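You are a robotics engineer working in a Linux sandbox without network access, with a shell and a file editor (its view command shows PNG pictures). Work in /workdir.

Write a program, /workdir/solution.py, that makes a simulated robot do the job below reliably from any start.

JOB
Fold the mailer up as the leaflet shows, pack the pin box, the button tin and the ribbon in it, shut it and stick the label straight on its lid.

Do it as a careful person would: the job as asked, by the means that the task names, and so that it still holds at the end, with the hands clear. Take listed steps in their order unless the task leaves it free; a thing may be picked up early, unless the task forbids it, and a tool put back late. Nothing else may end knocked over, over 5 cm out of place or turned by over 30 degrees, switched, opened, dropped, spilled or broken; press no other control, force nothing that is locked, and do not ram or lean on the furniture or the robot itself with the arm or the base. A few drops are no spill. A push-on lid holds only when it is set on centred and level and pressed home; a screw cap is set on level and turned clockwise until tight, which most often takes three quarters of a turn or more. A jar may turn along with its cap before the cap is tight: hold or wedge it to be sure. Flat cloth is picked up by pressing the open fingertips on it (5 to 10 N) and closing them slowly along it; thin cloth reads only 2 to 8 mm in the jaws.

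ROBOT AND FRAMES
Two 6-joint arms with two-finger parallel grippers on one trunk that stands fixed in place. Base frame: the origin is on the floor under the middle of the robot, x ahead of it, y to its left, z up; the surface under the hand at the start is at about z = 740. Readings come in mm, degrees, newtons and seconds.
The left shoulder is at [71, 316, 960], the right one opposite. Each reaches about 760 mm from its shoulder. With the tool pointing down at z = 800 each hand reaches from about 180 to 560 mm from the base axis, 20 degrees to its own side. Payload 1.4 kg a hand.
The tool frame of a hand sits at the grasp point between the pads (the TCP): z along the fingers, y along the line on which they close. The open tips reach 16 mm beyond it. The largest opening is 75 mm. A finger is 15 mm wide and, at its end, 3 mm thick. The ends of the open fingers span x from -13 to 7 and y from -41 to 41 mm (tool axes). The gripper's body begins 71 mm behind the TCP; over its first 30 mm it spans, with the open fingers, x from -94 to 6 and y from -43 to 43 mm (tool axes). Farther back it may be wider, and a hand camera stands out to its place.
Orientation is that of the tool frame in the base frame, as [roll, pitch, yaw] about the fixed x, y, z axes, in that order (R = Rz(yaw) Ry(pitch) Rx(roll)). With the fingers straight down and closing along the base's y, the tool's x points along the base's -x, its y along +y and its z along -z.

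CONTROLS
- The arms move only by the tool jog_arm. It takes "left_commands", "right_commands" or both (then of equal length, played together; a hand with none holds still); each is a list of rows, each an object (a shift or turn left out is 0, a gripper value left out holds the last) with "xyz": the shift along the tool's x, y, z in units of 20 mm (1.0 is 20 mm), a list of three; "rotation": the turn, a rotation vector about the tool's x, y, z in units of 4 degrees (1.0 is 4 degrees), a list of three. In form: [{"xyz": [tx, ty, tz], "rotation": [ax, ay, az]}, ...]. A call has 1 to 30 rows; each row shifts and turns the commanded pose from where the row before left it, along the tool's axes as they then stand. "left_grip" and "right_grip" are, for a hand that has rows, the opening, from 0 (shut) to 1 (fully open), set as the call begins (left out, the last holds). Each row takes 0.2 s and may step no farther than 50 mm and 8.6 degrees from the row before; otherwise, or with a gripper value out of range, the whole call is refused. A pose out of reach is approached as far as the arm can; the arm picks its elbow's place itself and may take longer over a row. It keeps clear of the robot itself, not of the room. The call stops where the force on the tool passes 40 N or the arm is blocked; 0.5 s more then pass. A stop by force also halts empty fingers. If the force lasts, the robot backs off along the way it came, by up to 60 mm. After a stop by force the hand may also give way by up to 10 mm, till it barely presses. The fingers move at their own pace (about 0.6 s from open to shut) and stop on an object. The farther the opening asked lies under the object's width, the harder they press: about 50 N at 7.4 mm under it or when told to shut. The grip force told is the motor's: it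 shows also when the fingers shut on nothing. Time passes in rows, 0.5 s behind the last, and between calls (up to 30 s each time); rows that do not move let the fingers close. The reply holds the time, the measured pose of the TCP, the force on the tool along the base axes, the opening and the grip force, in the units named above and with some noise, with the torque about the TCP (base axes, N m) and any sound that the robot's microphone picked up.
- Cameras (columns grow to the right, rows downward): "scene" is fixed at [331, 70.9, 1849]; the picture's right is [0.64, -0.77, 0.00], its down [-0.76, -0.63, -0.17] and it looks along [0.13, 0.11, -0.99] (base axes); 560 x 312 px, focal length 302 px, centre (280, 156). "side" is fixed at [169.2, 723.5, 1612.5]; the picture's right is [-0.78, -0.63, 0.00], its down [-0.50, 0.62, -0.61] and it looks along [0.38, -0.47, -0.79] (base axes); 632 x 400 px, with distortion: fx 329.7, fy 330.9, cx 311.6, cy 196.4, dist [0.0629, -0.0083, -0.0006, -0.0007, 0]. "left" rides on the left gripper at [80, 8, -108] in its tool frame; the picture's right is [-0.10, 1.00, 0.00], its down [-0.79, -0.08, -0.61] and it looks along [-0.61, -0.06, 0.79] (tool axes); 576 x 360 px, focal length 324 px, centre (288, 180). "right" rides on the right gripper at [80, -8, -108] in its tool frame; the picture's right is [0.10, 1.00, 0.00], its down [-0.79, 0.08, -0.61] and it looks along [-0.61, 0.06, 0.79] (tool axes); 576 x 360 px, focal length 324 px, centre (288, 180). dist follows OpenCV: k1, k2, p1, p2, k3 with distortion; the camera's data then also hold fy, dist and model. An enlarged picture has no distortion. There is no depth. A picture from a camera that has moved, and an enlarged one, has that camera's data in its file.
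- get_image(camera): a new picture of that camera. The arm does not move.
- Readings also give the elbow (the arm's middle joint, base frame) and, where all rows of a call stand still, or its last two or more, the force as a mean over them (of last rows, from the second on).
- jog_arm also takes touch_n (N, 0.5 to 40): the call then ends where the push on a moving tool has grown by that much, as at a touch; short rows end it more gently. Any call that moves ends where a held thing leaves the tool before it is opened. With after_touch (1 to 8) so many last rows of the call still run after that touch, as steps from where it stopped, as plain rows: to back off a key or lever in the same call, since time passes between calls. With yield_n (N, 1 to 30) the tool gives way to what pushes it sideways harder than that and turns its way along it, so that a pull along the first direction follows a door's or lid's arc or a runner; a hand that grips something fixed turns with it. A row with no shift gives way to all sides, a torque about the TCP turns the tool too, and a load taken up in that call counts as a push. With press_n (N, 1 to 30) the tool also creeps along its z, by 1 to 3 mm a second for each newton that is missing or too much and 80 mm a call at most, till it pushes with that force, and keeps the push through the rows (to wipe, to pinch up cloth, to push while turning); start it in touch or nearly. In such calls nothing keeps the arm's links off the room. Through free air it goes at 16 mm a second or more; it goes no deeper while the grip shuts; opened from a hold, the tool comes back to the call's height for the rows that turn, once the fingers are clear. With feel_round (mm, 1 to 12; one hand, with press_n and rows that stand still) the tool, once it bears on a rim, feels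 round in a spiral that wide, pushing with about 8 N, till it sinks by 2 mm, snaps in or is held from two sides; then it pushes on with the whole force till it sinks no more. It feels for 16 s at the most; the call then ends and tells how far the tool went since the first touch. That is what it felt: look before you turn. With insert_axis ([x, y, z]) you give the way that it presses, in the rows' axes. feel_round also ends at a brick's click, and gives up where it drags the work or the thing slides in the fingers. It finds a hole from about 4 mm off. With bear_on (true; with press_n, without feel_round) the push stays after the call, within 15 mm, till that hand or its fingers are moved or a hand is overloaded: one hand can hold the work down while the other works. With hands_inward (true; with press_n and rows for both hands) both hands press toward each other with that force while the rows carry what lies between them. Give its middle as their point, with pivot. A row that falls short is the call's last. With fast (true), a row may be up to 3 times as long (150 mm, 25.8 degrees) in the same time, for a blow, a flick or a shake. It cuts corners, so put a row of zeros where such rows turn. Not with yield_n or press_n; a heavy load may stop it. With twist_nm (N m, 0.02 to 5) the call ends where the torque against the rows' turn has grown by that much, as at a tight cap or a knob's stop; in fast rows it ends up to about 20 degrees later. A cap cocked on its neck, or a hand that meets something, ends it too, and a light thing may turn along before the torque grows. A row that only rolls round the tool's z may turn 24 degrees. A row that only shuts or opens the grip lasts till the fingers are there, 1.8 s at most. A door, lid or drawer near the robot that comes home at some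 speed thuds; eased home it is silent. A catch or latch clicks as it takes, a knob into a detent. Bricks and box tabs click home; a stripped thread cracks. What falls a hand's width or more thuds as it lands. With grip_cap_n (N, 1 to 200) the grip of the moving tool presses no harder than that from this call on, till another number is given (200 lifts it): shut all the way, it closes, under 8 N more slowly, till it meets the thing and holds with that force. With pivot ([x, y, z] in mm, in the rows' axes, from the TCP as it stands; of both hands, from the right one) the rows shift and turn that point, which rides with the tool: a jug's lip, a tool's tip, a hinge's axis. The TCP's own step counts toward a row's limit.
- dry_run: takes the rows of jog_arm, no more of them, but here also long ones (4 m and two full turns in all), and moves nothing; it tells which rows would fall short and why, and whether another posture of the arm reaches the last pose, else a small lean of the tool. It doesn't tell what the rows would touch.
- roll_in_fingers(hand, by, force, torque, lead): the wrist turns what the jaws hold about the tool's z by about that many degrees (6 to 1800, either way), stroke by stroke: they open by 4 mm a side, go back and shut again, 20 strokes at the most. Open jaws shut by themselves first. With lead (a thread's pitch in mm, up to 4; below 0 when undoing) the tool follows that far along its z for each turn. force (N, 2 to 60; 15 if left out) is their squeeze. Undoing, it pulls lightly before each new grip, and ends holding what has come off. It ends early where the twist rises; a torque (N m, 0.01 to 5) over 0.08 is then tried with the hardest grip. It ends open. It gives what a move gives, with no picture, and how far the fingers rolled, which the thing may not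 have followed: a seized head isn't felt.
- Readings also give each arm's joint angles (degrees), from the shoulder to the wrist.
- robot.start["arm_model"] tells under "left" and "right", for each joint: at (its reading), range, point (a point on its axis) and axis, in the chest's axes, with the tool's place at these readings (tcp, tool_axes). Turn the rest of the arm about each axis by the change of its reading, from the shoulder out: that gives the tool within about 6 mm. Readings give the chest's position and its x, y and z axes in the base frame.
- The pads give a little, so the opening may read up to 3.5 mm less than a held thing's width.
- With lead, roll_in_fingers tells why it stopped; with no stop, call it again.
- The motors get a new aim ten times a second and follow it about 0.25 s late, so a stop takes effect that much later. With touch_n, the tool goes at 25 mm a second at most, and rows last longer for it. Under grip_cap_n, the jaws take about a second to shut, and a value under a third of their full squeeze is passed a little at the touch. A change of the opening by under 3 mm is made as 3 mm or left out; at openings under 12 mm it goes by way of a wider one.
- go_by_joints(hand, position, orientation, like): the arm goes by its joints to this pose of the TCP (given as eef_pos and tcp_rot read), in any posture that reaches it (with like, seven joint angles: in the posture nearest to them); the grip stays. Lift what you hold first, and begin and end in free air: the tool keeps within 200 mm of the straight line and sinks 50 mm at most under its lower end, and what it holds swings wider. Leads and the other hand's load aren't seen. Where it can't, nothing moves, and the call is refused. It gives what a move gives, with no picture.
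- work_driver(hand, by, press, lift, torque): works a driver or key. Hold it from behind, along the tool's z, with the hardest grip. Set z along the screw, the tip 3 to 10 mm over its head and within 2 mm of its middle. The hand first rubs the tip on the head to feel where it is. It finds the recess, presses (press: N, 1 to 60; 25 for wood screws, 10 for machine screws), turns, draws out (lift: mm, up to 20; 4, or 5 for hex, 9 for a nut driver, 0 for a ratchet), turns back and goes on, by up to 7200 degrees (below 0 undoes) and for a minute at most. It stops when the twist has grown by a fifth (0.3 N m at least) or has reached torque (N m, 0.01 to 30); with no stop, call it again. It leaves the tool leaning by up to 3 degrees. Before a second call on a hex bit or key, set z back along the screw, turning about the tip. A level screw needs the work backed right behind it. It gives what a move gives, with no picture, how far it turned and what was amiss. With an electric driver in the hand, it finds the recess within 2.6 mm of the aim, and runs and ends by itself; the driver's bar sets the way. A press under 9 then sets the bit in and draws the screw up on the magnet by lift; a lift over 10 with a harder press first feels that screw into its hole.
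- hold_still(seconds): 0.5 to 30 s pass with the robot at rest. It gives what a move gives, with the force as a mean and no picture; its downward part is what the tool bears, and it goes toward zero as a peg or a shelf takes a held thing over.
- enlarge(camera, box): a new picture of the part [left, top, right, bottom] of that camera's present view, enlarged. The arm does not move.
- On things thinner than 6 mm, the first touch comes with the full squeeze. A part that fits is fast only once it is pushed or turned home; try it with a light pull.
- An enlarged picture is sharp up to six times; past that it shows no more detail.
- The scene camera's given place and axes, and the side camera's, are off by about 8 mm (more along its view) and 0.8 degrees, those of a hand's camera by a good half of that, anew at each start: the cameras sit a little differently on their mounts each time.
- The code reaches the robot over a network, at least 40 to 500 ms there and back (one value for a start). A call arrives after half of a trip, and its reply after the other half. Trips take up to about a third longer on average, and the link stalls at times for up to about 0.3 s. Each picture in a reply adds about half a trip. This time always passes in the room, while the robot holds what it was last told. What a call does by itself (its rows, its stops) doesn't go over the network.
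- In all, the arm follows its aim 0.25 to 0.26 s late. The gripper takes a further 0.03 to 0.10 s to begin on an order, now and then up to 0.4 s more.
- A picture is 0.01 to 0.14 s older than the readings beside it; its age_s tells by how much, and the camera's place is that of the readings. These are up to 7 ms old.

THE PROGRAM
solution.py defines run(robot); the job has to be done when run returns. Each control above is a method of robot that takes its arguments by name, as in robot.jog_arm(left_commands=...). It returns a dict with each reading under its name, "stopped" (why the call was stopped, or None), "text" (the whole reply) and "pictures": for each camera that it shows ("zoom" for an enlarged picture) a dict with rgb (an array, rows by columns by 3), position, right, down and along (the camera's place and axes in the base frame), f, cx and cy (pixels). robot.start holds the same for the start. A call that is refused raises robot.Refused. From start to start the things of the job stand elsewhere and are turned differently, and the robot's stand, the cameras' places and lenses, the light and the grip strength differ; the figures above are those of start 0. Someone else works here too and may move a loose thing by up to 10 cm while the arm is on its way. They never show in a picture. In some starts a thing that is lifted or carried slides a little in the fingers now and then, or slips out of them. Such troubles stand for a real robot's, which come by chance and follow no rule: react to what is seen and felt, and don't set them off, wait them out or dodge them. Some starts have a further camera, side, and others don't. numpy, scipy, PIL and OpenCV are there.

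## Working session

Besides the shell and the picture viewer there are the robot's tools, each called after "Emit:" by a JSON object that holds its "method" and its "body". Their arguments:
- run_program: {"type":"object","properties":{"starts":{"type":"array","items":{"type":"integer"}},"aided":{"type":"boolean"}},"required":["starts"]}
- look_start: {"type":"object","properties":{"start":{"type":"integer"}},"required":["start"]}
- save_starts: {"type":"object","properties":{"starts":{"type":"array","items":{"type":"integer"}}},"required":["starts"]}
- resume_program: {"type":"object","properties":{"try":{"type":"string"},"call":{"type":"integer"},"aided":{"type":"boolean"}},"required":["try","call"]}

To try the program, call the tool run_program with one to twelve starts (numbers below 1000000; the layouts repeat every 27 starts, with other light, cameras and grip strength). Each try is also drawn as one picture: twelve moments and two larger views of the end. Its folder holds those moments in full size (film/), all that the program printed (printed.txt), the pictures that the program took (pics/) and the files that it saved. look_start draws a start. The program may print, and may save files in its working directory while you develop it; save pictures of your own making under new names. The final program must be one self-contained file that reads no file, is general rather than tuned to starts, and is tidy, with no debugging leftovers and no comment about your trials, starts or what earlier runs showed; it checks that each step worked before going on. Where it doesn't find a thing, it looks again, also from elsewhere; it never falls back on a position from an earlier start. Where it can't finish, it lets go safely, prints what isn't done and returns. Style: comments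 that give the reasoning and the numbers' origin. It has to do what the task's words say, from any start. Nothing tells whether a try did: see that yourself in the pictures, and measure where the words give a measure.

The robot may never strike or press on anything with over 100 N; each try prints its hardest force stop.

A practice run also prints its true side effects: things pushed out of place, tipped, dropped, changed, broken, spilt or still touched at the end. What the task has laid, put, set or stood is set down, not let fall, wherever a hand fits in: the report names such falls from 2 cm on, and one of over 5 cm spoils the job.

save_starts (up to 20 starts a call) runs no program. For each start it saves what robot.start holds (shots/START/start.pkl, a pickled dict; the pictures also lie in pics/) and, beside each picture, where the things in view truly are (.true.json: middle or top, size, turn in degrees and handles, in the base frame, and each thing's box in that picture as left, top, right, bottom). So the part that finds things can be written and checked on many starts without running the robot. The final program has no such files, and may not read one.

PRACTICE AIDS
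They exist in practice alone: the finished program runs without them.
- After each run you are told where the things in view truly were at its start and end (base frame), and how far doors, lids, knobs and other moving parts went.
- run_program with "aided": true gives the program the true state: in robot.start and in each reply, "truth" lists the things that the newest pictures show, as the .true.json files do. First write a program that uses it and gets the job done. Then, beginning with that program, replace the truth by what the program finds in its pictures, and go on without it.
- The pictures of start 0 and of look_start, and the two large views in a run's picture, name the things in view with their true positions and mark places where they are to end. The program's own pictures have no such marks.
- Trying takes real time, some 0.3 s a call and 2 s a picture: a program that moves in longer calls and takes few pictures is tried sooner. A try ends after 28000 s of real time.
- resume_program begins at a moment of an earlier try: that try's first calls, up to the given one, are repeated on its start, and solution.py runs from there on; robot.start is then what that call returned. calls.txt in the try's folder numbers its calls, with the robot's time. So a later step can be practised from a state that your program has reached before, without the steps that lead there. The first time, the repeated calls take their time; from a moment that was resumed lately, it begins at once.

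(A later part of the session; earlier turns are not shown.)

Emit:
{"method": "run_program", "body": {"starts": [2701,2703,2711,2712,2713,2715,2716,2717,2720,2724,2725,2726]}}

```text
start 2701: the program ran to its end; ended at 2540 s after 1346 calls; force stops 1, the hardest at 40 N; side effects: none; picture: runs/112_start2701/film.png
truly, at the start (base frame, mm): mailer middle [318.0, -38.0, 741.0], turned -77.0 degrees; pin box middle [526.0, 271.0, 756.0], turned 11.0 degrees; mailer inside top [322.0, -38.0, 743.0], turned -77.0 degrees; button tin middle [533.0, 193.0, 756.0], turned -7.0 degrees; ribbon middle [519.0, 349.0, 756.0], turned 25.0 degrees; label middle [453.0, -290.0, 815.0], turned -70.0 degrees; mailer right outer wall middle [347.0, -159.0, 741.0], turned to -0.0 degrees (shut 90.0, open 0.0); mailer right front ear middle [268.0, -165.0, 741.0], turned to -0.0 degrees (shut 90.0, open 0.0); mailer right wall top middle [355.0, -192.0, 741.0], turned to -0.0 degrees (shut 90.0, open 0.0); mailer front wall middle [241.0, -57.0, 741.0], turned to 0.0 degrees (shut 90.0, open 0.0); mailer right back ear middle [420.0, -129.0, 741.0], turned to 0.0 degrees (shut 90.0, open 0.0); mailer back wall middle [396.0, -20.0, 741.0], turned to -0.0 degrees (shut 90.0, open 0.0); mailer right inner wall middle [362.0, -224.0, 741.0], turned to -0.0 degrees (shut 90.0, open 0.0); mailer right lid wing middle [495.0, -104.0, 741.0], turned to 0.0 degrees (shut 90.0, open 0.0); mailer lid middle [472.0, -2.0, 741.0], turned to -0.0 degrees (shut 90.0, open 0.0); mailer left front ear middle [217.0, 52.0, 741.0], turned to -0.0 degrees (shut 90.0, open 0.0)
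truly, at the end (base frame, mm): mailer middle [453.0, 29.0, 741.0], turned -78.0 degrees; pin box middle [460.0, -18.0, 751.0], turned 8.0 degrees; mailer inside top [457.0, 30.0, 743.0], turned -78.0 degrees; button tin middle [471.0, 37.0, 751.0], turned 108.0 degrees; ribbon middle [433.0, 76.0, 751.0], turned 129.0 degrees; label middle [451.0, 27.0, 802.0], turned -77.0 degrees; label feeder middle [493.0, -275.0, 777.0], turned -70.0 degrees; parts board middle [526.0, 271.0, 744.0], turned 5.0 degrees; mailer left wall top middle [433.0, 117.0, 802.0], turned to 93.2 degrees (shut 90.0, open 0.0); mailer left outer wall middle [432.0, 120.0, 772.0], turned to 89.6 degrees (shut 90.0, open 0.0); mailer left front ear middle [406.0, 111.0, 771.0], turned to 89.4 degrees (shut 90.0, open 0.0); mailer left inner wall middle [434.0, 113.0, 772.0], turned to 86.1 degrees (shut 90.0, open 0.0); mailer left lid wing middle [437.0, 109.0, 778.0], turned to 91.4 degrees (shut 90.0, open 0.0); mailer left back ear middle [460.0, 123.0, 770.0], turned to 89.4 degrees (shut 90.0, open 0.0); mailer right wall top middle [472.0, -59.0, 802.0], turned to 93.4 degrees (shut 90.0, open 0.0); mailer right front ear middle [445.0, -65.0, 771.0], turned to 89.4 degrees (shut 90.0, open 0.0)
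truly, parts that move: mailer right outer wall turns from 90 (shut) to 0 (open) degrees: -0 at the start, -1.2 to 90.4 on the way, 89.6 at the end; mailer right front ear turns from 90 (shut) to 0 (open) degrees: -0 at the start, -0 to 139.9 on the way, 89.4 at the end; mailer right wall top turns from 90 (shut) to 0 (open) degrees: -0 at the start, -0.5 to 93.4 on the way, 93.4 at the end; mailer front wall turns from 90 (shut) to 0 (open) degrees: 0 at the start, 0 to 122.1 on the way, 89.2 at the end; mailer right back ear turns from 90 (shut) to 0 (open) degrees: 0 at the start, -19.4 to 154.7 on the way, 89.4 at the end; mailer back wall turns from 90 (shut) to 0 (open) degrees: -0 at the start, -0 to 149.5 on the way, 91.3 at the end; mailer right inner wall turns from 90 (shut) to 0 (open) degrees: -0 at the start, -0 to 109.8 on the way, 85.9 at the end; mailer right lid wing turns from 90 (shut) to 0 (open) degrees: 0 at the start, -0.6 to 162.6 on the way, 95.9 at the end
Done: the mailer is folded, packed, shut and labelled.

start 2703: the program ran to its end; ended at 2257 s after 1247 calls; force stops 0; side effects: none; picture: runs/112_start2703/film.png
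truly, at the start (base frame, mm): mailer middle [325.0, 150.0, 741.0], turned -77.0 degrees; pin box middle [336.0, 497.0, 756.0], turned 18.0 degrees; mailer inside top [329.0, 150.0, 743.0], turned -77.0 degrees; button tin middle [352.0, 421.0, 756.0], turned 0.0 degrees; ribbon middle [320.0, 574.0, 756.0], turned 32.0 degrees; label middle [489.0, -176.0, 815.0], turned -44.0 degrees; mailer right front ear middle [274.0, 24.0, 741.0], turned to -0.0 degrees (shut 90.0, open 0.0); mailer right outer wall middle [353.0, 29.0, 741.0], turned to -0.0 degrees (shut 90.0, open 0.0); mailer right wall top middle [360.0, -4.0, 741.0], turned to -0.0 degrees (shut 90.0, open 0.0); mailer right inner wall middle [368.0, -36.0, 741.0], turned to -0.0 degrees (shut 90.0, open 0.0); mailer front wall middle [248.0, 132.0, 741.0], turned to 0.0 degrees (shut 90.0, open 0.0); mailer right back ear middle [426.0, 59.0, 741.0], turned to 0.0 degrees (shut 90.0, open 0.0); mailer left inner wall middle [282.0, 335.0, 741.0], turned to -0.0 degrees (shut 90.0, open 0.0); mailer back wall middle [403.0, 167.0, 741.0], turned to -0.0 degrees (shut 90.0, open 0.0); mailer left wall top middle [290.0, 303.0, 741.0], turned to -0.0 degrees (shut 90.0, open 0.0); parts board middle [336.0, 497.0, 744.0], turned 12.0 degrees
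truly, at the end (base frame, mm): mailer middle [407.0, 25.0, 741.0], turned -95.0 degrees; pin box middle [396.0, -22.0, 751.0], turned -10.0 degrees; mailer inside top [411.0, 25.0, 743.0], turned -95.0 degrees; button tin middle [424.0, 25.0, 751.0], turned 53.0 degrees; ribbon middle [397.0, 72.0, 751.0], turned 89.0 degrees; label middle [408.0, 22.0, 802.0], turned -95.0 degrees; mailer right wall top middle [399.0, -65.0, 802.0], turned to 93.7 degrees (shut 90.0, open 0.0); mailer right outer wall middle [399.0, -68.0, 772.0], turned to 89.6 degrees (shut 90.0, open 0.0); mailer right front ear middle [371.0, -62.0, 771.0], turned to 89.4 degrees (shut 90.0, open 0.0); mailer right lid wing middle [402.0, -55.0, 778.0], turned to 93.5 degrees (shut 90.0, open 0.0); mailer right inner wall middle [400.0, -61.0, 772.0], turned to 85.6 degrees (shut 90.0, open 0.0); mailer right back ear middle [426.0, -67.0, 770.0], turned to 89.4 degrees (shut 90.0, open 0.0); label feeder middle [519.0, -145.0, 777.0], turned -44.0 degrees; parts board middle [336.0, 497.0, 744.0], turned 12.0 degrees; mailer lid middle [408.0, 25.0, 800.0], turned to 91.5 degrees (shut 90.0, open 0.0); mailer front wall middle [358.0, 29.0, 772.0], turned to 89.2 degrees (shut 90.0, open 0.0)
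truly, parts that move: mailer right front ear turns from 90 (shut) to 0 (open) degrees: -0 at the start, -28.9 to 145.2 on the way, 89.4 at the end; mailer right outer wall turns from 90 (shut) to 0 (open) degrees: -0 at the start, -0.1 to 90.5 on the way, 89.6 at the end; mailer right wall top turns from 90 (shut) to 0 (open) degrees: -0 at the start, -0.1 to 94.9 on the way, 93.7 at the end; mailer right inner wall turns from 90 (shut) to 0 (open) degrees: -0 at the start, -0.1 to 108.9 on the way, 85.6 at the end; mailer front wall turns from 90 (shut) to 0 (open) degrees: 0 at the start, 0 to 135.8 on the way, 89.2 at the end; mailer right back ear turns from 90 (shut) to 0 (open) degrees: 0 at the start, -15.6 to 149 on the way, 89.4 at the end; mailer left inner wall turns from 90 (shut) to 0 (open) degrees: -0 at the start, -0 to 123.8 on the way, 85.8 at the end; mailer back wall turns from 90 (shut) to 0 (open) degrees: -0 at the start, -0 to 149.1 on the way, 91.3 at the end
A try to pack the ribbon was broken off: the ribbon was moved.
Done: the mailer is folded, packed, shut and labelled.

start 2711: the program ran to its end; ended at 1995 s after 1130 calls; force stops 0; side effects: none; picture: runs/112_start2711/film.png
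truly, at the start (base frame, mm): mailer middle [420.0, 94.0, 741.0], turned -68.0 degrees; pin box middle [541.0, 493.0, 756.0], turned -27.0 degrees; mailer inside top [423.0, 95.0, 743.0], turned -68.0 degrees; button tin middle [499.0, 427.0, 756.0], turned -45.0 degrees; ribbon middle [583.0, 558.0, 756.0], turned -13.0 degrees; label middle [607.0, -64.0, 815.0], turned -55.0 degrees; mailer left inner wall middle [349.0, 271.0, 741.0], turned to -0.0 degrees (shut 90.0, open 0.0); mailer left wall top middle [361.0, 241.0, 741.0], turned to -0.0 degrees (shut 90.0, open 0.0); mailer left outer wall middle [374.0, 209.0, 741.0], turned to -0.0 degrees (shut 90.0, open 0.0); mailer left back ear middle [451.0, 226.0, 741.0], turned to 0.0 degrees (shut 90.0, open 0.0); mailer left front ear middle [306.0, 169.0, 741.0], turned to -0.0 degrees (shut 90.0, open 0.0); parts board middle [541.0, 493.0, 744.0], turned -33.0 degrees; mailer left lid wing middle [527.0, 249.0, 741.0], turned to 0.0 degrees (shut 90.0, open 0.0); mailer right inner wall middle [490.0, -83.0, 741.0], turned to -0.0 degrees (shut 90.0, open 0.0); mailer right front ear middle [388.0, -38.0, 741.0], turned to -0.0 degrees (shut 90.0, open 0.0); mailer right wall top middle [478.0, -53.0, 741.0], turned to -0.0 degrees (shut 90.0, open 0.0)
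truly, at the end (base frame, mm): mailer middle [424.0, 78.0, 741.0], turned -90.0 degrees; pin box middle [420.0, 30.0, 751.0], turned -5.0 degrees; mailer inside top [428.0, 78.0, 743.0], turned -90.0 degrees; button tin middle [437.0, 83.0, 751.0], turned 27.0 degrees; ribbon middle [414.0, 128.0, 751.0], turned 6.0 degrees; label middle [424.0, 76.0, 802.0], turned -90.0 degrees; mailer right wall top middle [424.0, -12.0, 802.0], turned to 93.3 degrees (shut 90.0, open 0.0); mailer right front ear middle [396.0, -12.0, 771.0], turned to 89.4 degrees (shut 90.0, open 0.0); mailer left wall top middle [425.0, 168.0, 802.0], turned to 93.2 degrees (shut 90.0, open 0.0); mailer right outer wall middle [424.0, -15.0, 772.0], turned to 89.6 degrees (shut 90.0, open 0.0); mailer right inner wall middle [424.0, -8.0, 772.0], turned to 86.0 degrees (shut 90.0, open 0.0); mailer right lid wing middle [426.0, -2.0, 778.0], turned to 94.1 degrees (shut 90.0, open 0.0); mailer right back ear middle [451.0, -12.0, 770.0], turned to 89.4 degrees (shut 90.0, open 0.0); mailer left front ear middle [397.0, 168.0, 771.0], turned to 89.4 degrees (shut 90.0, open 0.0); mailer left outer wall middle [425.0, 172.0, 772.0], turned to 89.6 degrees (shut 90.0, open 0.0); mailer left inner wall middle [425.0, 165.0, 772.0], turned to 86.1 degrees (shut 90.0, open 0.0)
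truly, parts that move: mailer left inner wall turns from 90 (shut) to 0 (open) degrees: -0 at the start, -0 to 136.4 on the way, 86.1 at the end; mailer left wall top turns from 90 (shut) to 0 (open) degrees: -0 at the start, -0 to 94.9 on the way, 93.2 at the end; mailer left outer wall turns from 90 (shut) to 0 (open) degrees: -0 at the start, -0.1 to 90.5 on the way, 89.6 at the end; mailer left back ear turns from 90 (shut) to 0 (open) degrees: 0 at the start, -50.9 to 145.3 on the way, 89.4 at the end; mailer left front ear turns from 90 (shut) to 0 (open) degrees: -0 at the start, -0 to 147.7 on the way, 89.4 at the end; mailer left lid wing turns from 90 (shut) to 0 (open) degrees: 0 at the start, 0 to 160 on the way, 95 at the end; mailer right inner wall turns from 90 (shut) to 0 (open) degrees: -0 at the start, -0.4 to 137.4 on the way, 86 at the end; mailer right front ear turns from 90 (shut) to 0 (open) degrees: -0 at the start, -21.4 to 147.6 on the way, 89.4 at the end
Done: the mailer is folded, packed, shut and labelled.

start 2712: the program ran to its end; ended at 2435 s after 1240 calls; force stops 0; side effects: none; picture: runs/112_start2712/film.png
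truly, at the start (base frame, mm): mailer middle [306.0, -122.0, 741.0], turned -88.0 degrees; pin box middle [607.0, 114.0, 756.0], turned -78.0 degrees; mailer inside top [310.0, -122.0, 743.0], turned -88.0 degrees; button tin middle [529.0, 106.0, 756.0], turned -96.0 degrees; ribbon middle [684.0, 121.0, 756.0], turned -64.0 degrees; label middle [393.0, -500.0, 815.0], turned -84.0 degrees; mailer right outer wall middle [312.0, -246.0, 741.0], turned to -0.0 degrees (shut 90.0, open 0.0); mailer right wall top middle [313.0, -279.0, 741.0], turned to -0.0 degrees (shut 90.0, open 0.0); mailer right back ear middle [389.0, -229.0, 741.0], turned to 0.0 degrees (shut 90.0, open 0.0); mailer right inner wall middle [314.0, -312.0, 741.0], turned to -0.0 degrees (shut 90.0, open 0.0); mailer right front ear middle [233.0, -236.0, 741.0], turned to -0.0 degrees (shut 90.0, open 0.0); mailer back wall middle [386.0, -118.0, 741.0], turned to -0.0 degrees (shut 90.0, open 0.0); mailer front wall middle [227.0, -125.0, 741.0], turned to 0.0 degrees (shut 90.0, open 0.0); mailer right lid wing middle [468.0, -219.0, 741.0], turned to 0.0 degrees (shut 90.0, open 0.0); mailer lid middle [464.0, -115.0, 741.0], turned to -0.0 degrees (shut 90.0, open 0.0); mailer left back ear middle [379.0, -7.0, 741.0], turned to 0.0 degrees (shut 90.0, open 0.0)
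truly, at the end (base frame, mm): mailer middle [429.0, 37.0, 741.0], turned -76.0 degrees; pin box middle [439.0, -9.0, 751.0], turned 6.0 degrees; mailer inside top [433.0, 38.0, 743.0], turned -76.0 degrees; button tin middle [444.0, 45.0, 751.0], turned 20.0 degrees; ribbon middle [410.0, 83.0, 751.0], turned -19.0 degrees; label middle [428.0, 35.0, 802.0], turned -77.0 degrees; label feeder middle [436.0, -496.0, 777.0], turned -84.0 degrees; mailer left wall top middle [407.0, 125.0, 802.0], turned to 93.8 degrees (shut 90.0, open 0.0); mailer left outer wall middle [406.0, 128.0, 772.0], turned to 89.6 degrees (shut 90.0, open 0.0); mailer left front ear middle [380.0, 118.0, 771.0], turned to 89.4 degrees (shut 90.0, open 0.0); mailer left inner wall middle [408.0, 121.0, 772.0], turned to 85.5 degrees (shut 90.0, open 0.0); mailer left back ear middle [433.0, 131.0, 770.0], turned to 89.4 degrees (shut 90.0, open 0.0); mailer left lid wing middle [411.0, 115.0, 778.0], turned to 95.4 degrees (shut 90.0, open 0.0); mailer right wall top middle [452.0, -50.0, 802.0], turned to 93.3 degrees (shut 90.0, open 0.0); mailer right front ear middle [425.0, -57.0, 771.0], turned to 89.4 degrees (shut 90.0, open 0.0); mailer right outer wall middle [453.0, -53.0, 772.0], turned to 89.6 degrees (shut 90.0, open 0.0)
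truly, parts that move: mailer right outer wall turns from 90 (shut) to 0 (open) degrees: -0 at the start, -0.1 to 90.5 on the way, 89.6 at the end; mailer right wall top turns from 90 (shut) to 0 (open) degrees: -0 at the start, -0 to 95 on the way, 93.3 at the end; mailer right back ear turns from 90 (shut) to 0 (open) degrees: 0 at the start, -46.5 to 144.2 on the way, 89.4 at the end; mailer right inner wall turns from 90 (shut) to 0 (open) degrees: -0 at the start, -0 to 136.7 on the way, 86 at the end; mailer right front ear turns from 90 (shut) to 0 (open) degrees: -0 at the start, -0 to 146.9 on the way, 89.4 at the end; mailer back wall turns from 90 (shut) to 0 (open) degrees: -0 at the start, -0 to 150.3 on the way, 91.3 at the end; mailer front wall turns from 90 (shut) to 0 (open) degrees: 0 at the start, 0 to 131.9 on the way, 89.2 at the end; mailer right lid wing turns from 90 (shut) to 0 (open) degrees: 0 at the start, -0.2 to 159.7 on the way, 94.9 at the end
A try to lay the label on the lid was broken off: the label was moved.
Done: the mailer is folded, packed, shut and labelled.

start 2713: the program ran to its end; ended at 2081 s after 1080 calls; force stops 0; side effects: none; picture: runs/112_start2713/film.png
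truly, at the start (base frame, mm): mailer middle [365.0, -22.0, 741.0], turned -98.0 degrees; pin box middle [522.0, 275.0, 756.0], turned -178.0 degrees; mailer inside top [369.0, -22.0, 743.0], turned -98.0 degrees; button tin middle [528.0, 353.0, 756.0], turned 164.0 degrees; ribbon middle [517.0, 197.0, 756.0], turned -164.0 degrees; label middle [535.0, -346.0, 815.0], turned -75.0 degrees; mailer front wall middle [286.0, -10.0, 741.0], turned to 0.0 degrees (shut 90.0, open 0.0); mailer right front ear middle [272.0, -121.0, 741.0], turned to -0.0 degrees (shut 90.0, open 0.0); mailer right outer wall middle [347.0, -144.0, 741.0], turned to -0.0 degrees (shut 90.0, open 0.0); mailer right wall top middle [342.0, -178.0, 741.0], turned to -0.0 degrees (shut 90.0, open 0.0); mailer left front ear middle [304.0, 100.0, 741.0], turned to -0.0 degrees (shut 90.0, open 0.0); mailer back wall middle [444.0, -33.0, 741.0], turned to -0.0 degrees (shut 90.0, open 0.0); mailer right inner wall middle [337.0, -210.0, 741.0], turned to -0.0 degrees (shut 90.0, open 0.0); mailer right back ear middle [426.0, -143.0, 741.0], turned to 0.0 degrees (shut 90.0, open 0.0); mailer left outer wall middle [383.0, 101.0, 741.0], turned to -0.0 degrees (shut 90.0, open 0.0); mailer left wall top middle [388.0, 135.0, 741.0], turned to -0.0 degrees (shut 90.0, open 0.0)
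truly, at the end (base frame, mm): mailer middle [386.0, -64.0, 741.0], turned -95.0 degrees; pin box middle [380.0, -115.0, 751.0], turned 168.0 degrees; mailer inside top [389.0, -65.0, 743.0], turned -95.0 degrees; button tin middle [396.0, -63.0, 751.0], turned -112.0 degrees; ribbon middle [382.0, -18.0, 751.0], turned -61.0 degrees; label middle [384.0, -67.0, 802.0], turned -96.0 degrees; mailer right wall top middle [377.0, -154.0, 802.0], turned to 93.9 degrees (shut 90.0, open 0.0); mailer right outer wall middle [377.0, -157.0, 772.0], turned to 89.6 degrees (shut 90.0, open 0.0); mailer right front ear middle [349.0, -151.0, 771.0], turned to 89.4 degrees (shut 90.0, open 0.0); mailer right inner wall middle [377.0, -150.0, 772.0], turned to 85.5 degrees (shut 90.0, open 0.0); mailer right lid wing middle [380.0, -143.0, 778.0], turned to 97.5 degrees (shut 90.0, open 0.0); mailer right back ear middle [404.0, -157.0, 770.0], turned to 89.4 degrees (shut 90.0, open 0.0); parts board middle [523.0, 275.0, 744.0], turned 176.0 degrees; label feeder middle [577.0, -335.0, 777.0], turned -75.0 degrees; mailer lid middle [386.0, -64.0, 800.0], turned to 91.5 degrees (shut 90.0, open 0.0); mailer left wall top middle [394.0, 25.0, 802.0], turned to 93.8 degrees (shut 90.0, open 0.0)
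truly, parts that move: mailer front wall turns from 90 (shut) to 0 (open) degrees: 0 at the start, 0 to 113.1 on the way, 89.2 at the end; mailer right front ear turns from 90 (shut) to 0 (open) degrees: -0 at the start, -0 to 145.4 on the way, 89.4 at the end; mailer right outer wall turns from 90 (shut) to 0 (open) degrees: -0 at the start, -0.1 to 90.5 on the way, 89.6 at the end; mailer right wall top turns from 90 (shut) to 0 (open) degrees: -0 at the start, -0 to 95 on the way, 93.9 at the end; mailer left front ear turns from 90 (shut) to 0 (open) degrees: -0 at the start, -0 to 145.5 on the way, 89.4 at the end; mailer back wall turns from 90 (shut) to 0 (open) degrees: -0 at the start, -0.1 to 150.6 on the way, 91.3 at the end; mailer right inner wall turns from 90 (shut) to 0 (open) degrees: -0 at the start, -0 to 130 on the way, 85.5 at the end; mailer right back ear turns from 90 (shut) to 0 (open) degrees: 0 at the start, -21.5 to 145 on the way, 89.4 at the end
A try to pack the button tin was broken off: the button tin was moved.
Done: the mailer is folded, packed, shut and labelled.

start 2715: the program ran to its end; ended at 1849 s after 1013 calls; force stops 0; side effects: none; picture: runs/112_start2715/film.png
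truly, at the start (base frame, mm): mailer middle [471.0, 67.0, 741.0], turned -111.0 degrees; pin box middle [381.0, 319.0, 756.0], turned 67.0 degrees; mailer inside top [475.0, 66.0, 743.0], turned -111.0 degrees; button tin middle [449.0, 281.0, 756.0], turned 49.0 degrees; ribbon middle [313.0, 357.0, 756.0], turned 81.0 degrees; label middle [668.0, -270.0, 815.0], turned -75.0 degrees; mailer right front ear middle [358.0, -8.0, 741.0], turned to -0.0 degrees (shut 90.0, open 0.0); mailer right inner wall middle [402.0, -111.0, 741.0], turned to -0.0 degrees (shut 90.0, open 0.0); mailer right wall top middle [414.0, -80.0, 741.0], turned to -0.0 degrees (shut 90.0, open 0.0); mailer right outer wall middle [426.0, -49.0, 741.0], turned to -0.0 degrees (shut 90.0, open 0.0); parts board middle [381.0, 319.0, 744.0], turned 61.0 degrees; mailer left front ear middle [439.0, 199.0, 741.0], turned to -0.0 degrees (shut 90.0, open 0.0); mailer front wall middle [397.0, 96.0, 741.0], turned to 0.0 degrees (shut 90.0, open 0.0); mailer right back ear middle [504.0, -65.0, 741.0], turned to 0.0 degrees (shut 90.0, open 0.0); mailer left outer wall middle [516.0, 183.0, 741.0], turned to -0.0 degrees (shut 90.0, open 0.0); mailer left wall top middle [528.0, 214.0, 741.0], turned to -0.0 degrees (shut 90.0, open 0.0)
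truly, at the end (base frame, mm): mailer middle [438.0, -41.0, 741.0], turned -89.0 degrees; pin box middle [436.0, -92.0, 751.0], turned -5.0 degrees; mailer inside top [442.0, -41.0, 743.0], turned -89.0 degrees; button tin middle [458.0, -38.0, 751.0], turned 131.0 degrees; ribbon middle [425.0, 8.0, 751.0], turned 158.0 degrees; label middle [439.0, -43.0, 802.0], turned -89.0 degrees; mailer right wall top middle [440.0, -131.0, 802.0], turned to 93.8 degrees (shut 90.0, open 0.0); parts board middle [380.0, 319.0, 744.0], turned 61.0 degrees; mailer right front ear middle [412.0, -131.0, 771.0], turned to 89.4 degrees (shut 90.0, open 0.0); mailer right outer wall middle [440.0, -134.0, 772.0], turned to 89.6 degrees (shut 90.0, open 0.0); mailer right inner wall middle [440.0, -127.0, 772.0], turned to 85.5 degrees (shut 90.0, open 0.0); mailer right lid wing middle [442.0, -120.0, 778.0], turned to 95.9 degrees (shut 90.0, open 0.0); mailer right back ear middle [467.0, -130.0, 770.0], turned to 89.4 degrees (shut 90.0, open 0.0); mailer lid middle [439.0, -41.0, 800.0], turned to 91.5 degrees (shut 90.0, open 0.0); mailer front wall middle [389.0, -42.0, 772.0], turned to 89.2 degrees (shut 90.0, open 0.0); mailer tuck flap middle [392.0, -41.0, 771.0], turned to 88.1 degrees (shut 90.0, open 0.0)
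truly, parts that move: mailer right front ear turns from 90 (shut) to 0 (open) degrees: -0 at the start, -41.7 to 142.7 on the way, 89.4 at the end; mailer right inner wall turns from 90 (shut) to 0 (open) degrees: -0 at the start, -0 to 135.1 on the way, 85.5 at the end; mailer right wall top turns from 90 (shut) to 0 (open) degrees: -0 at the start, -0.2 to 94.9 on the way, 93.8 at the end; mailer right outer wall turns from 90 (shut) to 0 (open) degrees: -0 at the start, -0.1 to 90.5 on the way, 89.6 at the end; mailer left front ear turns from 90 (shut) to 0 (open) degrees: -0 at the start, -0 to 146.9 on the way, 89.4 at the end; mailer front wall turns from 90 (shut) to 0 (open) degrees: 0 at the start, 0 to 122.3 on the way, 89.2 at the end; mailer right back ear turns from 90 (shut) to 0 (open) degrees: 0 at the start, -45.5 to 146.3 on the way, 89.4 at the end; mailer left outer wall turns from 90 (shut) to 0 (open) degrees: -0 at the start, -0.1 to 90.5 on the way, 89.6 at the end
Done: the mailer is folded, packed, shut and labelled.

start 2716: the program ran to its end; ended at 2422 s after 1387 calls; force stops 0; side effects: none; picture: runs/112_start2716/film.png
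truly, at the start (base frame, mm): mailer middle [300.0, 124.0, 741.0], turned -87.0 degrees; pin box middle [498.0, 426.0, 756.0], turned 108.0 degrees; mailer inside top [304.0, 124.0, 743.0], turned -87.0 degrees; button tin middle [574.0, 443.0, 756.0], turned 90.0 degrees; ribbon middle [422.0, 410.0, 756.0], turned 122.0 degrees; label middle [448.0, -204.0, 815.0], turned -91.0 degrees; mailer right outer wall middle [307.0, 0.0, 741.0], turned to -0.0 degrees (shut 90.0, open 0.0); mailer right front ear middle [228.0, 9.0, 741.0], turned to -0.0 degrees (shut 90.0, open 0.0); mailer right wall top middle [309.0, -34.0, 741.0], turned to -0.0 degrees (shut 90.0, open 0.0); mailer right inner wall middle [310.0, -66.0, 741.0], turned to -0.0 degrees (shut 90.0, open 0.0); mailer right back ear middle [384.0, 17.0, 741.0], turned to 0.0 degrees (shut 90.0, open 0.0); mailer front wall middle [221.0, 120.0, 741.0], turned to 0.0 degrees (shut 90.0, open 0.0); mailer left wall top middle [292.0, 282.0, 741.0], turned to -0.0 degrees (shut 90.0, open 0.0); mailer left inner wall middle [291.0, 315.0, 741.0], turned to -0.0 degrees (shut 90.0, open 0.0); mailer left outer wall middle [294.0, 248.0, 741.0], turned to -0.0 degrees (shut 90.0, open 0.0); mailer left front ear middle [217.0, 231.0, 741.0], turned to -0.0 degrees (shut 90.0, open 0.0)
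truly, at the end (base frame, mm): mailer middle [431.0, 140.0, 741.0], turned -86.0 degrees; pin box middle [427.0, 89.0, 751.0], turned 1.0 degrees; mailer inside top [435.0, 140.0, 743.0], turned -86.0 degrees; button tin middle [443.0, 143.0, 751.0], turned 152.0 degrees; ribbon middle [411.0, 183.0, 751.0], turned -162.0 degrees; label middle [431.0, 138.0, 802.0], turned -86.0 degrees; label feeder middle [491.0, -205.0, 777.0], turned -91.0 degrees; mailer left wall top middle [425.0, 230.0, 802.0], turned to 94.0 degrees (shut 90.0, open 0.0); parts board middle [498.0, 426.0, 744.0], turned 102.0 degrees; mailer left front ear middle [397.0, 228.0, 771.0], turned to 89.4 degrees (shut 90.0, open 0.0); mailer left outer wall middle [425.0, 233.0, 772.0], turned to 89.6 degrees (shut 90.0, open 0.0); mailer left inner wall middle [425.0, 226.0, 772.0], turned to 85.3 degrees (shut 90.0, open 0.0); mailer left lid wing middle [428.0, 217.0, 779.0], turned to 102.7 degrees (shut 90.0, open 0.0); mailer left back ear middle [452.0, 232.0, 770.0], turned to 89.4 degrees (shut 90.0, open 0.0); mailer lid middle [431.0, 140.0, 800.0], turned to 91.5 degrees (shut 90.0, open 0.0); mailer right wall top middle [437.0, 50.0, 802.0], turned to 93.5 degrees (shut 90.0, open 0.0)
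truly, parts that move: mailer right outer wall turns from 90 (shut) to 0 (open) degrees: -0 at the start, -0.1 to 90.5 on the way, 89.6 at the end; mailer right front ear turns from 90 (shut) to 0 (open) degrees: -0 at the start, -0 to 140.6 on the way, 89.4 at the end; mailer right wall top turns from 90 (shut) to 0 (open) degrees: -0 at the start, -0 to 95.5 on the way, 93.5 at the end; mailer right inner wall turns from 90 (shut) to 0 (open) degrees: -0 at the start, -0 to 131.9 on the way, 85.8 at the end; mailer right back ear turns from 90 (shut) to 0 (open) degrees: 0 at the start, -3.9 to 141.1 on the way, 89.4 at the end; mailer front wall turns from 90 (shut) to 0 (open) degrees: 0 at the start, 0 to 129.3 on the way, 89.2 at the end; mailer left wall top turns from 90 (shut) to 0 (open) degrees: -0 at the start, -0.1 to 95.3 on the way, 94 at the end; mailer left inner wall turns from 90 (shut) to 0 (open) degrees: -0 at the start, -0.1 to 135.5 on the way, 85.3 at the end
Done: the mailer is folded, packed, shut and labelled.

start 2717: the program ran to its end; ended at 1994 s after 1089 calls; force stops 0; side effects: none; picture: runs/112_start2717/film.png
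truly, at the start (base frame, mm): mailer middle [478.0, -97.0, 741.0], turned -44.0 degrees; pin box middle [571.0, 300.0, 756.0], turned 54.0 degrees; mailer inside top [481.0, -94.0, 743.0], turned -44.0 degrees; button tin middle [629.0, 248.0, 756.0], turned 36.0 degrees; ribbon middle [513.0, 352.0, 756.0], turned 68.0 degrees; label middle [577.0, -338.0, 815.0], turned -120.0 degrees; mailer left inner wall middle [341.0, 36.0, 741.0], turned to -0.0 degrees (shut 90.0, open 0.0); mailer left wall top middle [365.0, 13.0, 741.0], turned to -0.0 degrees (shut 90.0, open 0.0); mailer left outer wall middle [389.0, -10.0, 741.0], turned to -0.0 degrees (shut 90.0, open 0.0); mailer left back ear middle [453.0, 37.0, 741.0], turned to 0.0 degrees (shut 90.0, open 0.0); mailer left front ear middle [344.0, -75.0, 741.0], turned to -0.0 degrees (shut 90.0, open 0.0); mailer left lid wing middle [513.0, 88.0, 741.0], turned to 0.0 degrees (shut 90.0, open 0.0); mailer back wall middle [534.0, -40.0, 741.0], turned to -0.0 degrees (shut 90.0, open 0.0); mailer right front ear middle [504.0, -230.0, 741.0], turned to -0.0 degrees (shut 90.0, open 0.0); mailer front wall middle [423.0, -154.0, 741.0], turned to 0.0 degrees (shut 90.0, open 0.0); mailer lid middle [588.0, 16.0, 741.0], turned to -0.0 degrees (shut 90.0, open 0.0)
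truly, at the end (base frame, mm): mailer middle [439.0, 17.0, 741.0], turned -95.0 degrees; pin box middle [427.0, -34.0, 751.0], turned -10.0 degrees; mailer inside top [443.0, 16.0, 743.0], turned -95.0 degrees; button tin middle [455.0, 15.0, 751.0], turned 88.0 degrees; ribbon middle [430.0, 64.0, 751.0], turned 152.0 degrees; label middle [438.0, 15.0, 802.0], turned -95.0 degrees; mailer right wall top middle [431.0, -73.0, 802.0], turned to 93.2 degrees (shut 90.0, open 0.0); mailer left wall top middle [446.0, 107.0, 802.0], turned to 94.1 degrees (shut 90.0, open 0.0); label feeder middle [614.0, -359.0, 777.0], turned -120.0 degrees; mailer left front ear middle [418.0, 109.0, 771.0], turned to 89.4 degrees (shut 90.0, open 0.0); parts board middle [571.0, 300.0, 744.0], turned 48.0 degrees; mailer right front ear middle [403.0, -71.0, 771.0], turned to 89.4 degrees (shut 90.0, open 0.0); mailer right outer wall middle [431.0, -76.0, 772.0], turned to 89.6 degrees (shut 90.0, open 0.0); mailer left outer wall middle [447.0, 110.0, 772.0], turned to 89.6 degrees (shut 90.0, open 0.0); mailer right inner wall middle [431.0, -69.0, 772.0], turned to 86.1 degrees (shut 90.0, open 0.0); mailer right lid wing middle [433.0, -63.0, 778.0], turned to 94.8 degrees (shut 90.0, open 0.0)
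truly, parts that move: mailer left inner wall turns from 90 (shut) to 0 (open) degrees: -0 at the start, -0 to 133.6 on the way, 85.2 at the end; mailer left wall top turns from 90 (shut) to 0 (open) degrees: -0 at the start, -0 to 95.3 on the way, 94.1 at the end; mailer left outer wall turns from 90 (shut) to 0 (open) degrees: -0 at the start, -0.1 to 90.4 on the way, 89.6 at the end; mailer left back ear turns from 90 (shut) to 0 (open) degrees: 0 at the start, -50.8 to 146.4 on the way, 89.4 at the end; mailer left front ear turns from 90 (shut) to 0 (open) degrees: -0 at the start, -0 to 147.4 on the way, 89.4 at the end; mailer left lid wing turns from 90 (shut) to 0 (open) degrees: 0 at the start, -1.3 to 156.2 on the way, 92.8 at the end; mailer back wall turns from 90 (shut) to 0 (open) degrees: -0 at the start, -0.1 to 151.6 on the way, 91.3 at the end; mailer right front ear turns from 90 (shut) to 0 (open) degrees: -0 at the start, -41.6 to 145.6 on the way, 89.4 at the end
Done: the mailer is folded, packed, shut and labelled.

start 2720: the program ran to its end; ended at 2414 s after 1220 calls; force stops 1, the hardest at 40 N; side effects: none; picture: runs/112_start2720/film.png
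truly, at the start (base frame, mm): mailer middle [258.0, 156.0, 741.0], turned -104.0 degrees; pin box middle [458.0, 446.0, 756.0], turned 62.0 degrees; mailer inside top [262.0, 155.0, 743.0], turned -104.0 degrees; button tin middle [523.0, 403.0, 756.0], turned 44.0 degrees; ribbon middle [394.0, 489.0, 756.0], turned 76.0 degrees; label middle [415.0, -150.0, 815.0], turned -85.0 degrees; mailer right back ear middle [307.0, 29.0, 741.0], turned to 0.0 degrees (shut 90.0, open 0.0); mailer right outer wall middle [228.0, 36.0, 741.0], turned to -0.0 degrees (shut 90.0, open 0.0); mailer right wall top middle [220.0, 3.0, 741.0], turned to -0.0 degrees (shut 90.0, open 0.0); mailer right inner wall middle [212.0, -29.0, 741.0], turned to -0.0 degrees (shut 90.0, open 0.0); mailer left inner wall middle [305.0, 341.0, 741.0], turned to -0.0 degrees (shut 90.0, open 0.0); mailer left wall top middle [297.0, 309.0, 741.0], turned to -0.0 degrees (shut 90.0, open 0.0); mailer right lid wing middle [385.0, 17.0, 741.0], turned to 0.0 degrees (shut 90.0, open 0.0); parts board middle [458.0, 446.0, 744.0], turned 56.0 degrees; mailer right front ear middle [155.0, 67.0, 741.0], turned to -0.0 degrees (shut 90.0, open 0.0); mailer left outer wall middle [288.0, 277.0, 741.0], turned to -0.0 degrees (shut 90.0, open 0.0)
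truly, at the end (base frame, mm): mailer middle [429.0, 106.0, 741.0], turned -81.0 degrees; pin box middle [431.0, 56.0, 751.0], turned 5.0 degrees; mailer inside top [433.0, 107.0, 743.0], turned -81.0 degrees; button tin middle [442.0, 111.0, 751.0], turned 127.0 degrees; ribbon middle [409.0, 152.0, 751.0], turned 147.0 degrees; label middle [429.0, 106.0, 802.0], turned -81.0 degrees; parts board middle [458.0, 446.0, 744.0], turned 56.0 degrees; mailer left wall top middle [415.0, 195.0, 802.0], turned to 93.5 degrees (shut 90.0, open 0.0); label feeder middle [458.0, -147.0, 777.0], turned -86.0 degrees; mailer left outer wall middle [414.0, 199.0, 772.0], turned to 89.6 degrees (shut 90.0, open 0.0); mailer left front ear middle [387.0, 191.0, 771.0], turned to 89.4 degrees (shut 90.0, open 0.0); mailer left inner wall middle [416.0, 192.0, 772.0], turned to 85.8 degrees (shut 90.0, open 0.0); mailer left lid wing middle [418.0, 186.0, 778.0], turned to 94.6 degrees (shut 90.0, open 0.0); mailer left back ear middle [442.0, 200.0, 770.0], turned to 89.4 degrees (shut 90.0, open 0.0); mailer lid middle [430.0, 106.0, 800.0], turned to 91.5 degrees (shut 90.0, open 0.0); mailer front wall middle [381.0, 98.0, 772.0], turned to 89.2 degrees (shut 90.0, open 0.0)
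truly, parts that move: mailer right back ear turns from 90 (shut) to 0 (open) degrees: 0 at the start, -19 to 149.4 on the way, 89.4 at the end; mailer right outer wall turns from 90 (shut) to 0 (open) degrees: -0 at the start, -0.1 to 90.4 on the way, 89.6 at the end; mailer right wall top turns from 90 (shut) to 0 (open) degrees: -0 at the start, -0.7 to 95 on the way, 94 at the end; mailer right inner wall turns from 90 (shut) to 0 (open) degrees: -0 at the start, -0.2 to 131.8 on the way, 85.3 at the end; mailer left inner wall turns from 90 (shut) to 0 (open) degrees: -0 at the start, -0 to 130.3 on the way, 85.8 at the end; mailer left wall top turns from 90 (shut) to 0 (open) degrees: -0 at the start, -0 to 94.9 on the way, 93.5 at the end; mailer right lid wing turns from 90 (shut) to 0 (open) degrees: 0 at the start, 0 to 162.5 on the way, 96.2 at the end; mailer right front ear turns from 90 (shut) to 0 (open) degrees: -0 at the start, -0 to 148.4 on the way, 89.4 at the end
Done: the mailer is folded, packed, shut and labelled.

start 2724: the program ran to its end; ended at 2833 s after 1439 calls; force stops 0; side effects: none; picture: runs/112_start2724/film.png
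truly, at the start (base frame, mm): mailer middle [293.0, 13.0, 741.0], turned -67.0 degrees; pin box middle [344.0, 350.0, 756.0], turned -89.0 degrees; mailer inside top [297.0, 14.0, 743.0], turned -67.0 degrees; button tin middle [267.0, 356.0, 756.0], turned -107.0 degrees; ribbon middle [422.0, 344.0, 756.0], turned -75.0 degrees; label middle [438.0, -186.0, 815.0], turned -95.0 degrees; parts board middle [344.0, 350.0, 744.0], turned -95.0 degrees; mailer front wall middle [221.0, -18.0, 741.0], turned to 0.0 degrees (shut 90.0, open 0.0); mailer right front ear middle [265.0, -120.0, 741.0], turned to -0.0 degrees (shut 90.0, open 0.0); mailer back wall middle [367.0, 44.0, 741.0], turned to -0.0 degrees (shut 90.0, open 0.0); mailer right outer wall middle [342.0, -102.0, 741.0], turned to -0.0 degrees (shut 90.0, open 0.0); mailer left front ear middle [178.0, 85.0, 741.0], turned to -0.0 degrees (shut 90.0, open 0.0); mailer right back ear middle [409.0, -59.0, 741.0], turned to 0.0 degrees (shut 90.0, open 0.0); mailer right wall top middle [355.0, -133.0, 741.0], turned to -0.0 degrees (shut 90.0, open 0.0); mailer left outer wall middle [245.0, 127.0, 741.0], turned to -0.0 degrees (shut 90.0, open 0.0); mailer left back ear middle [322.0, 146.0, 741.0], turned to 0.0 degrees (shut 90.0, open 0.0)
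truly, at the end (base frame, mm): mailer middle [361.0, -31.0, 741.0], turned -106.0 degrees; pin box middle [345.0, -77.0, 751.0], turned 157.0 degrees; mailer inside top [365.0, -33.0, 743.0], turned -106.0 degrees; button tin middle [376.0, -30.0, 751.0], turned 161.0 degrees; ribbon middle [380.0, -31.0, 767.0], turned -6.0 degrees; label middle [360.0, -34.0, 802.0], turned -107.0 degrees; mailer right wall top middle [336.0, -118.0, 802.0], turned to 94.0 degrees (shut 90.0, open 0.0); parts board middle [345.0, 350.0, 744.0], turned -95.0 degrees; mailer right outer wall middle [335.0, -121.0, 772.0], turned to 89.6 degrees (shut 90.0, open 0.0); mailer right back ear middle [362.0, -126.0, 770.0], turned to 89.4 degrees (shut 90.0, open 0.0); label feeder middle [481.0, -189.0, 777.0], turned -95.0 degrees; mailer right lid wing middle [340.0, -109.0, 778.0], turned to 95.5 degrees (shut 90.0, open 0.0); mailer right inner wall middle [337.0, -114.0, 772.0], turned to 85.4 degrees (shut 90.0, open 0.0); mailer right front ear middle [309.0, -110.0, 771.0], turned to 89.4 degrees (shut 90.0, open 0.0); mailer lid middle [362.0, -32.0, 800.0], turned to 91.5 degrees (shut 90.0, open 0.0); mailer back wall middle [408.0, -45.0, 772.0], turned to 91.3 degrees (shut 90.0, open 0.0)
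truly, parts that move: mailer front wall turns from 90 (shut) to 0 (open) degrees: 0 at the start, 0 to 132 on the way, 89.2 at the end; mailer right front ear turns from 90 (shut) to 0 (open) degrees: -0 at the start, -0 to 144.5 on the way, 89.4 at the end; mailer back wall turns from 90 (shut) to 0 (open) degrees: -0 at the start, -0 to 150.5 on the way, 91.3 at the end; mailer right outer wall turns from 90 (shut) to 0 (open) degrees: -0 at the start, -0.1 to 90.5 on the way, 89.6 at the end; mailer left front ear turns from 90 (shut) to 0 (open) degrees: -0 at the start, -26.3 to 146.3 on the way, 89.4 at the end; mailer right back ear turns from 90 (shut) to 0 (open) degrees: 0 at the start, -20.6 to 146.4 on the way, 89.4 at the end; mailer right wall top turns from 90 (shut) to 0 (open) degrees: -0 at the start, -0 to 94.9 on the way, 94 at the end; mailer left outer wall turns from 90 (shut) to 0 (open) degrees: -0 at the start, -0.1 to 90.5 on the way, 89.6 at the end
A try to lift the right inner wall was broken off: the hands have no room for it.
A try to fold in the right front ear was broken off: the hands have no room for it.
A try to fold in the right front ear was broken off: the hands have no room for it.
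A try to fold in the right front ear was broken off: the hands have no room for it.
A try to fold in the right front ear was broken off: the hands have no room for it.
A try to fold in the right back ear was broken off: the hands have no room for it.
A try to fold in the right back ear was broken off: the hands have no room for it.
Done: the mailer is folded, packed, shut and labelled.

start 2725: the program ran to its end; ended at 2530 s after 1293 calls; force stops 4, the hardest at 40 N; side effects: none; picture: runs/112_start2725/film.png
truly, at the start (base frame, mm): mailer middle [311.0, -24.0, 741.0], turned -106.0 degrees; pin box middle [561.0, 228.0, 756.0], turned -4.0 degrees; mailer inside top [315.0, -25.0, 743.0], turned -106.0 degrees; button tin middle [548.0, 151.0, 756.0], turned -22.0 degrees; ribbon middle [575.0, 305.0, 756.0], turned 10.0 degrees; label middle [328.0, -337.0, 815.0], turned -68.0 degrees; mailer right outer wall middle [277.0, -143.0, 741.0], turned to -0.0 degrees (shut 90.0, open 0.0); mailer right back ear middle [355.0, -153.0, 741.0], turned to 0.0 degrees (shut 90.0, open 0.0); mailer right wall top middle [267.0, -176.0, 741.0], turned to -0.0 degrees (shut 90.0, open 0.0); mailer right inner wall middle [258.0, -207.0, 741.0], turned to -0.0 degrees (shut 90.0, open 0.0); mailer right front ear middle [205.0, -109.0, 741.0], turned to -0.0 degrees (shut 90.0, open 0.0); mailer back wall middle [388.0, -46.0, 741.0], turned to -0.0 degrees (shut 90.0, open 0.0); mailer right lid wing middle [433.0, -168.0, 741.0], turned to 0.0 degrees (shut 90.0, open 0.0); mailer front wall middle [235.0, -2.0, 741.0], turned to 0.0 degrees (shut 90.0, open 0.0); mailer lid middle [462.0, -68.0, 741.0], turned to -0.0 degrees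 (shut 90.0, open 0.0); label feeder middle [368.0, -321.0, 777.0], turned -68.0 degrees
truly, at the end (base frame, mm): mailer middle [456.0, -16.0, 741.0], turned -82.0 degrees; pin box middle [458.0, -65.0, 751.0], turned -2.0 degrees; mailer inside top [460.0, -16.0, 743.0], turned -82.0 degrees; button tin middle [475.0, -15.0, 751.0], turned 62.0 degrees; ribbon middle [443.0, 30.0, 751.0], turned 91.0 degrees; label middle [454.0, -18.0, 802.0], turned -82.0 degrees; label feeder middle [368.0, -321.0, 777.0], turned -68.0 degrees; mailer right wall top middle [468.0, -106.0, 802.0], turned to 93.7 degrees (shut 90.0, open 0.0); mailer right front ear middle [440.0, -109.0, 771.0], turned to 89.4 degrees (shut 90.0, open 0.0); mailer right outer wall middle [468.0, -109.0, 772.0], turned to 89.6 degrees (shut 90.0, open 0.0); mailer left wall top middle [444.0, 73.0, 802.0], turned to 93.8 degrees (shut 90.0, open 0.0); mailer right inner wall middle [467.0, -102.0, 772.0], turned to 85.6 degrees (shut 90.0, open 0.0); mailer right lid wing middle [468.0, -96.0, 778.0], turned to 93.1 degrees (shut 90.0, open 0.0); parts board middle [561.0, 228.0, 744.0], turned -10.0 degrees; mailer right back ear middle [494.0, -102.0, 770.0], turned to 89.4 degrees (shut 90.0, open 0.0); mailer left front ear middle [416.0, 69.0, 771.0], turned to 89.4 degrees (shut 90.0, open 0.0)
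truly, parts that move: mailer right outer wall turns from 90 (shut) to 0 (open) degrees: -0 at the start, -0.1 to 90.4 on the way, 89.6 at the end; mailer right back ear turns from 90 (shut) to 0 (open) degrees: 0 at the start, -15.2 to 149.3 on the way, 89.4 at the end; mailer right wall top turns from 90 (shut) to 0 (open) degrees: -0 at the start, -0.1 to 95 on the way, 93.7 at the end; mailer right inner wall turns from 90 (shut) to 0 (open) degrees: -0 at the start, -0 to 135.8 on the way, 85.6 at the end; mailer right front ear turns from 90 (shut) to 0 (open) degrees: -0 at the start, -3.4 to 141.8 on the way, 89.4 at the end; mailer back wall turns from 90 (shut) to 0 (open) degrees: -0 at the start, -0 to 148.3 on the way, 91.3 at the end; mailer right lid wing turns from 90 (shut) to 0 (open) degrees: 0 at the start, -1.5 to 157.1 on the way, 93.1 at the end; mailer front wall turns from 90 (shut) to 0 (open) degrees: 0 at the start, 0 to 122.9 on the way, 89.2 at the end
A try to lay the label on the lid was broken off: the hands have no room for it.
Done: the mailer is folded, packed, shut and labelled.

start 2726: the program ran to its end; ended at 2269 s after 1145 calls; force stops 0; side effects: none; picture: runs/112_start2726/film.png
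truly, at the start (base frame, mm): mailer middle [271.0, -105.0, 741.0], turned -96.0 degrees; pin box middle [510.0, 151.0, 756.0], turned 166.0 degrees; mailer inside top [275.0, -106.0, 743.0], turned -96.0 degrees; button tin middle [537.0, 224.0, 756.0], turned 148.0 degrees; ribbon middle [483.0, 78.0, 756.0], turned 180.0 degrees; label middle [378.0, -409.0, 815.0], turned -104.0 degrees; mailer right back ear middle [337.0, -224.0, 741.0], turned to 0.0 degrees (shut 90.0, open 0.0); mailer right outer wall middle [258.0, -229.0, 741.0], turned to -0.0 degrees (shut 90.0, open 0.0); mailer right wall top middle [255.0, -262.0, 741.0], turned to -0.0 degrees (shut 90.0, open 0.0); mailer right lid wing middle [417.0, -225.0, 741.0], turned to 0.0 degrees (shut 90.0, open 0.0); mailer back wall middle [350.0, -113.0, 741.0], turned to -0.0 degrees (shut 90.0, open 0.0); mailer right inner wall middle [251.0, -295.0, 741.0], turned to -0.0 degrees (shut 90.0, open 0.0); mailer lid middle [427.0, -121.0, 741.0], turned to -0.0 degrees (shut 90.0, open 0.0); mailer right front ear middle [182.0, -208.0, 741.0], turned to -0.0 degrees (shut 90.0, open 0.0); mailer front wall middle [192.0, -97.0, 741.0], turned to 0.0 degrees (shut 90.0, open 0.0); label feeder middle [420.0, -420.0, 777.0], turned -104.0 degrees
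truly, at the end (base frame, mm): mailer middle [388.0, -4.0, 741.0], turned -74.0 degrees; pin box middle [395.0, -51.0, 751.0], turned -169.0 degrees; mailer inside top [392.0, -2.0, 743.0], turned -74.0 degrees; button tin middle [408.0, 5.0, 751.0], turned -107.0 degrees; ribbon middle [367.0, 40.0, 751.0], turned -57.0 degrees; label middle [387.0, -4.0, 802.0], turned -74.0 degrees; label feeder middle [420.0, -420.0, 777.0], turned -104.0 degrees; mailer left wall top middle [363.0, 83.0, 802.0], turned to 93.7 degrees (shut 90.0, open 0.0); mailer right wall top middle [413.0, -90.0, 802.0], turned to 93.8 degrees (shut 90.0, open 0.0); mailer right front ear middle [386.0, -98.0, 771.0], turned to 89.4 degrees (shut 90.0, open 0.0); mailer left outer wall middle [362.0, 86.0, 772.0], turned to 89.6 degrees (shut 90.0, open 0.0); mailer right outer wall middle [414.0, -94.0, 772.0], turned to 89.6 degrees (shut 90.0, open 0.0); mailer left back ear middle [389.0, 90.0, 770.0], turned to 89.4 degrees (shut 90.0, open 0.0); mailer left inner wall middle [364.0, 80.0, 772.0], turned to 85.6 degrees (shut 90.0, open 0.0); mailer right inner wall middle [412.0, -87.0, 772.0], turned to 85.5 degrees (shut 90.0, open 0.0); mailer left lid wing middle [367.0, 74.0, 778.0], turned to 93.6 degrees (shut 90.0, open 0.0)
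truly, parts that move: mailer right back ear turns from 90 (shut) to 0 (open) degrees: 0 at the start, -45.9 to 145.3 on the way, 89.4 at the end; mailer right outer wall turns from 90 (shut) to 0 (open) degrees: -0 at the start, -0.1 to 90.4 on the way, 89.6 at the end; mailer right wall top turns from 90 (shut) to 0 (open) degrees: -0 at the start, -0.1 to 94.8 on the way, 93.8 at the end; mailer right lid wing turns from 90 (shut) to 0 (open) degrees: 0 at the start, -0.1 to 159.9 on the way, 94.5 at the end; mailer back wall turns from 90 (shut) to 0 (open) degrees: -0 at the start, -0 to 151.4 on the way, 91.3 at the end; mailer right inner wall turns from 90 (shut) to 0 (open) degrees: -0 at the start, -0 to 132.7 on the way, 85.5 at the end; mailer lid turns from 90 (shut) to 0 (open) degrees: -0 at the start, -24.1 to 91.5 on the way, 91.5 at the end; mailer right front ear turns from 90 (shut) to 0 (open) degrees: -0 at the start, -31.9 to 149.3 on the way, 89.4 at the end
Done: the mailer is folded, packed, shut and labelled.
```

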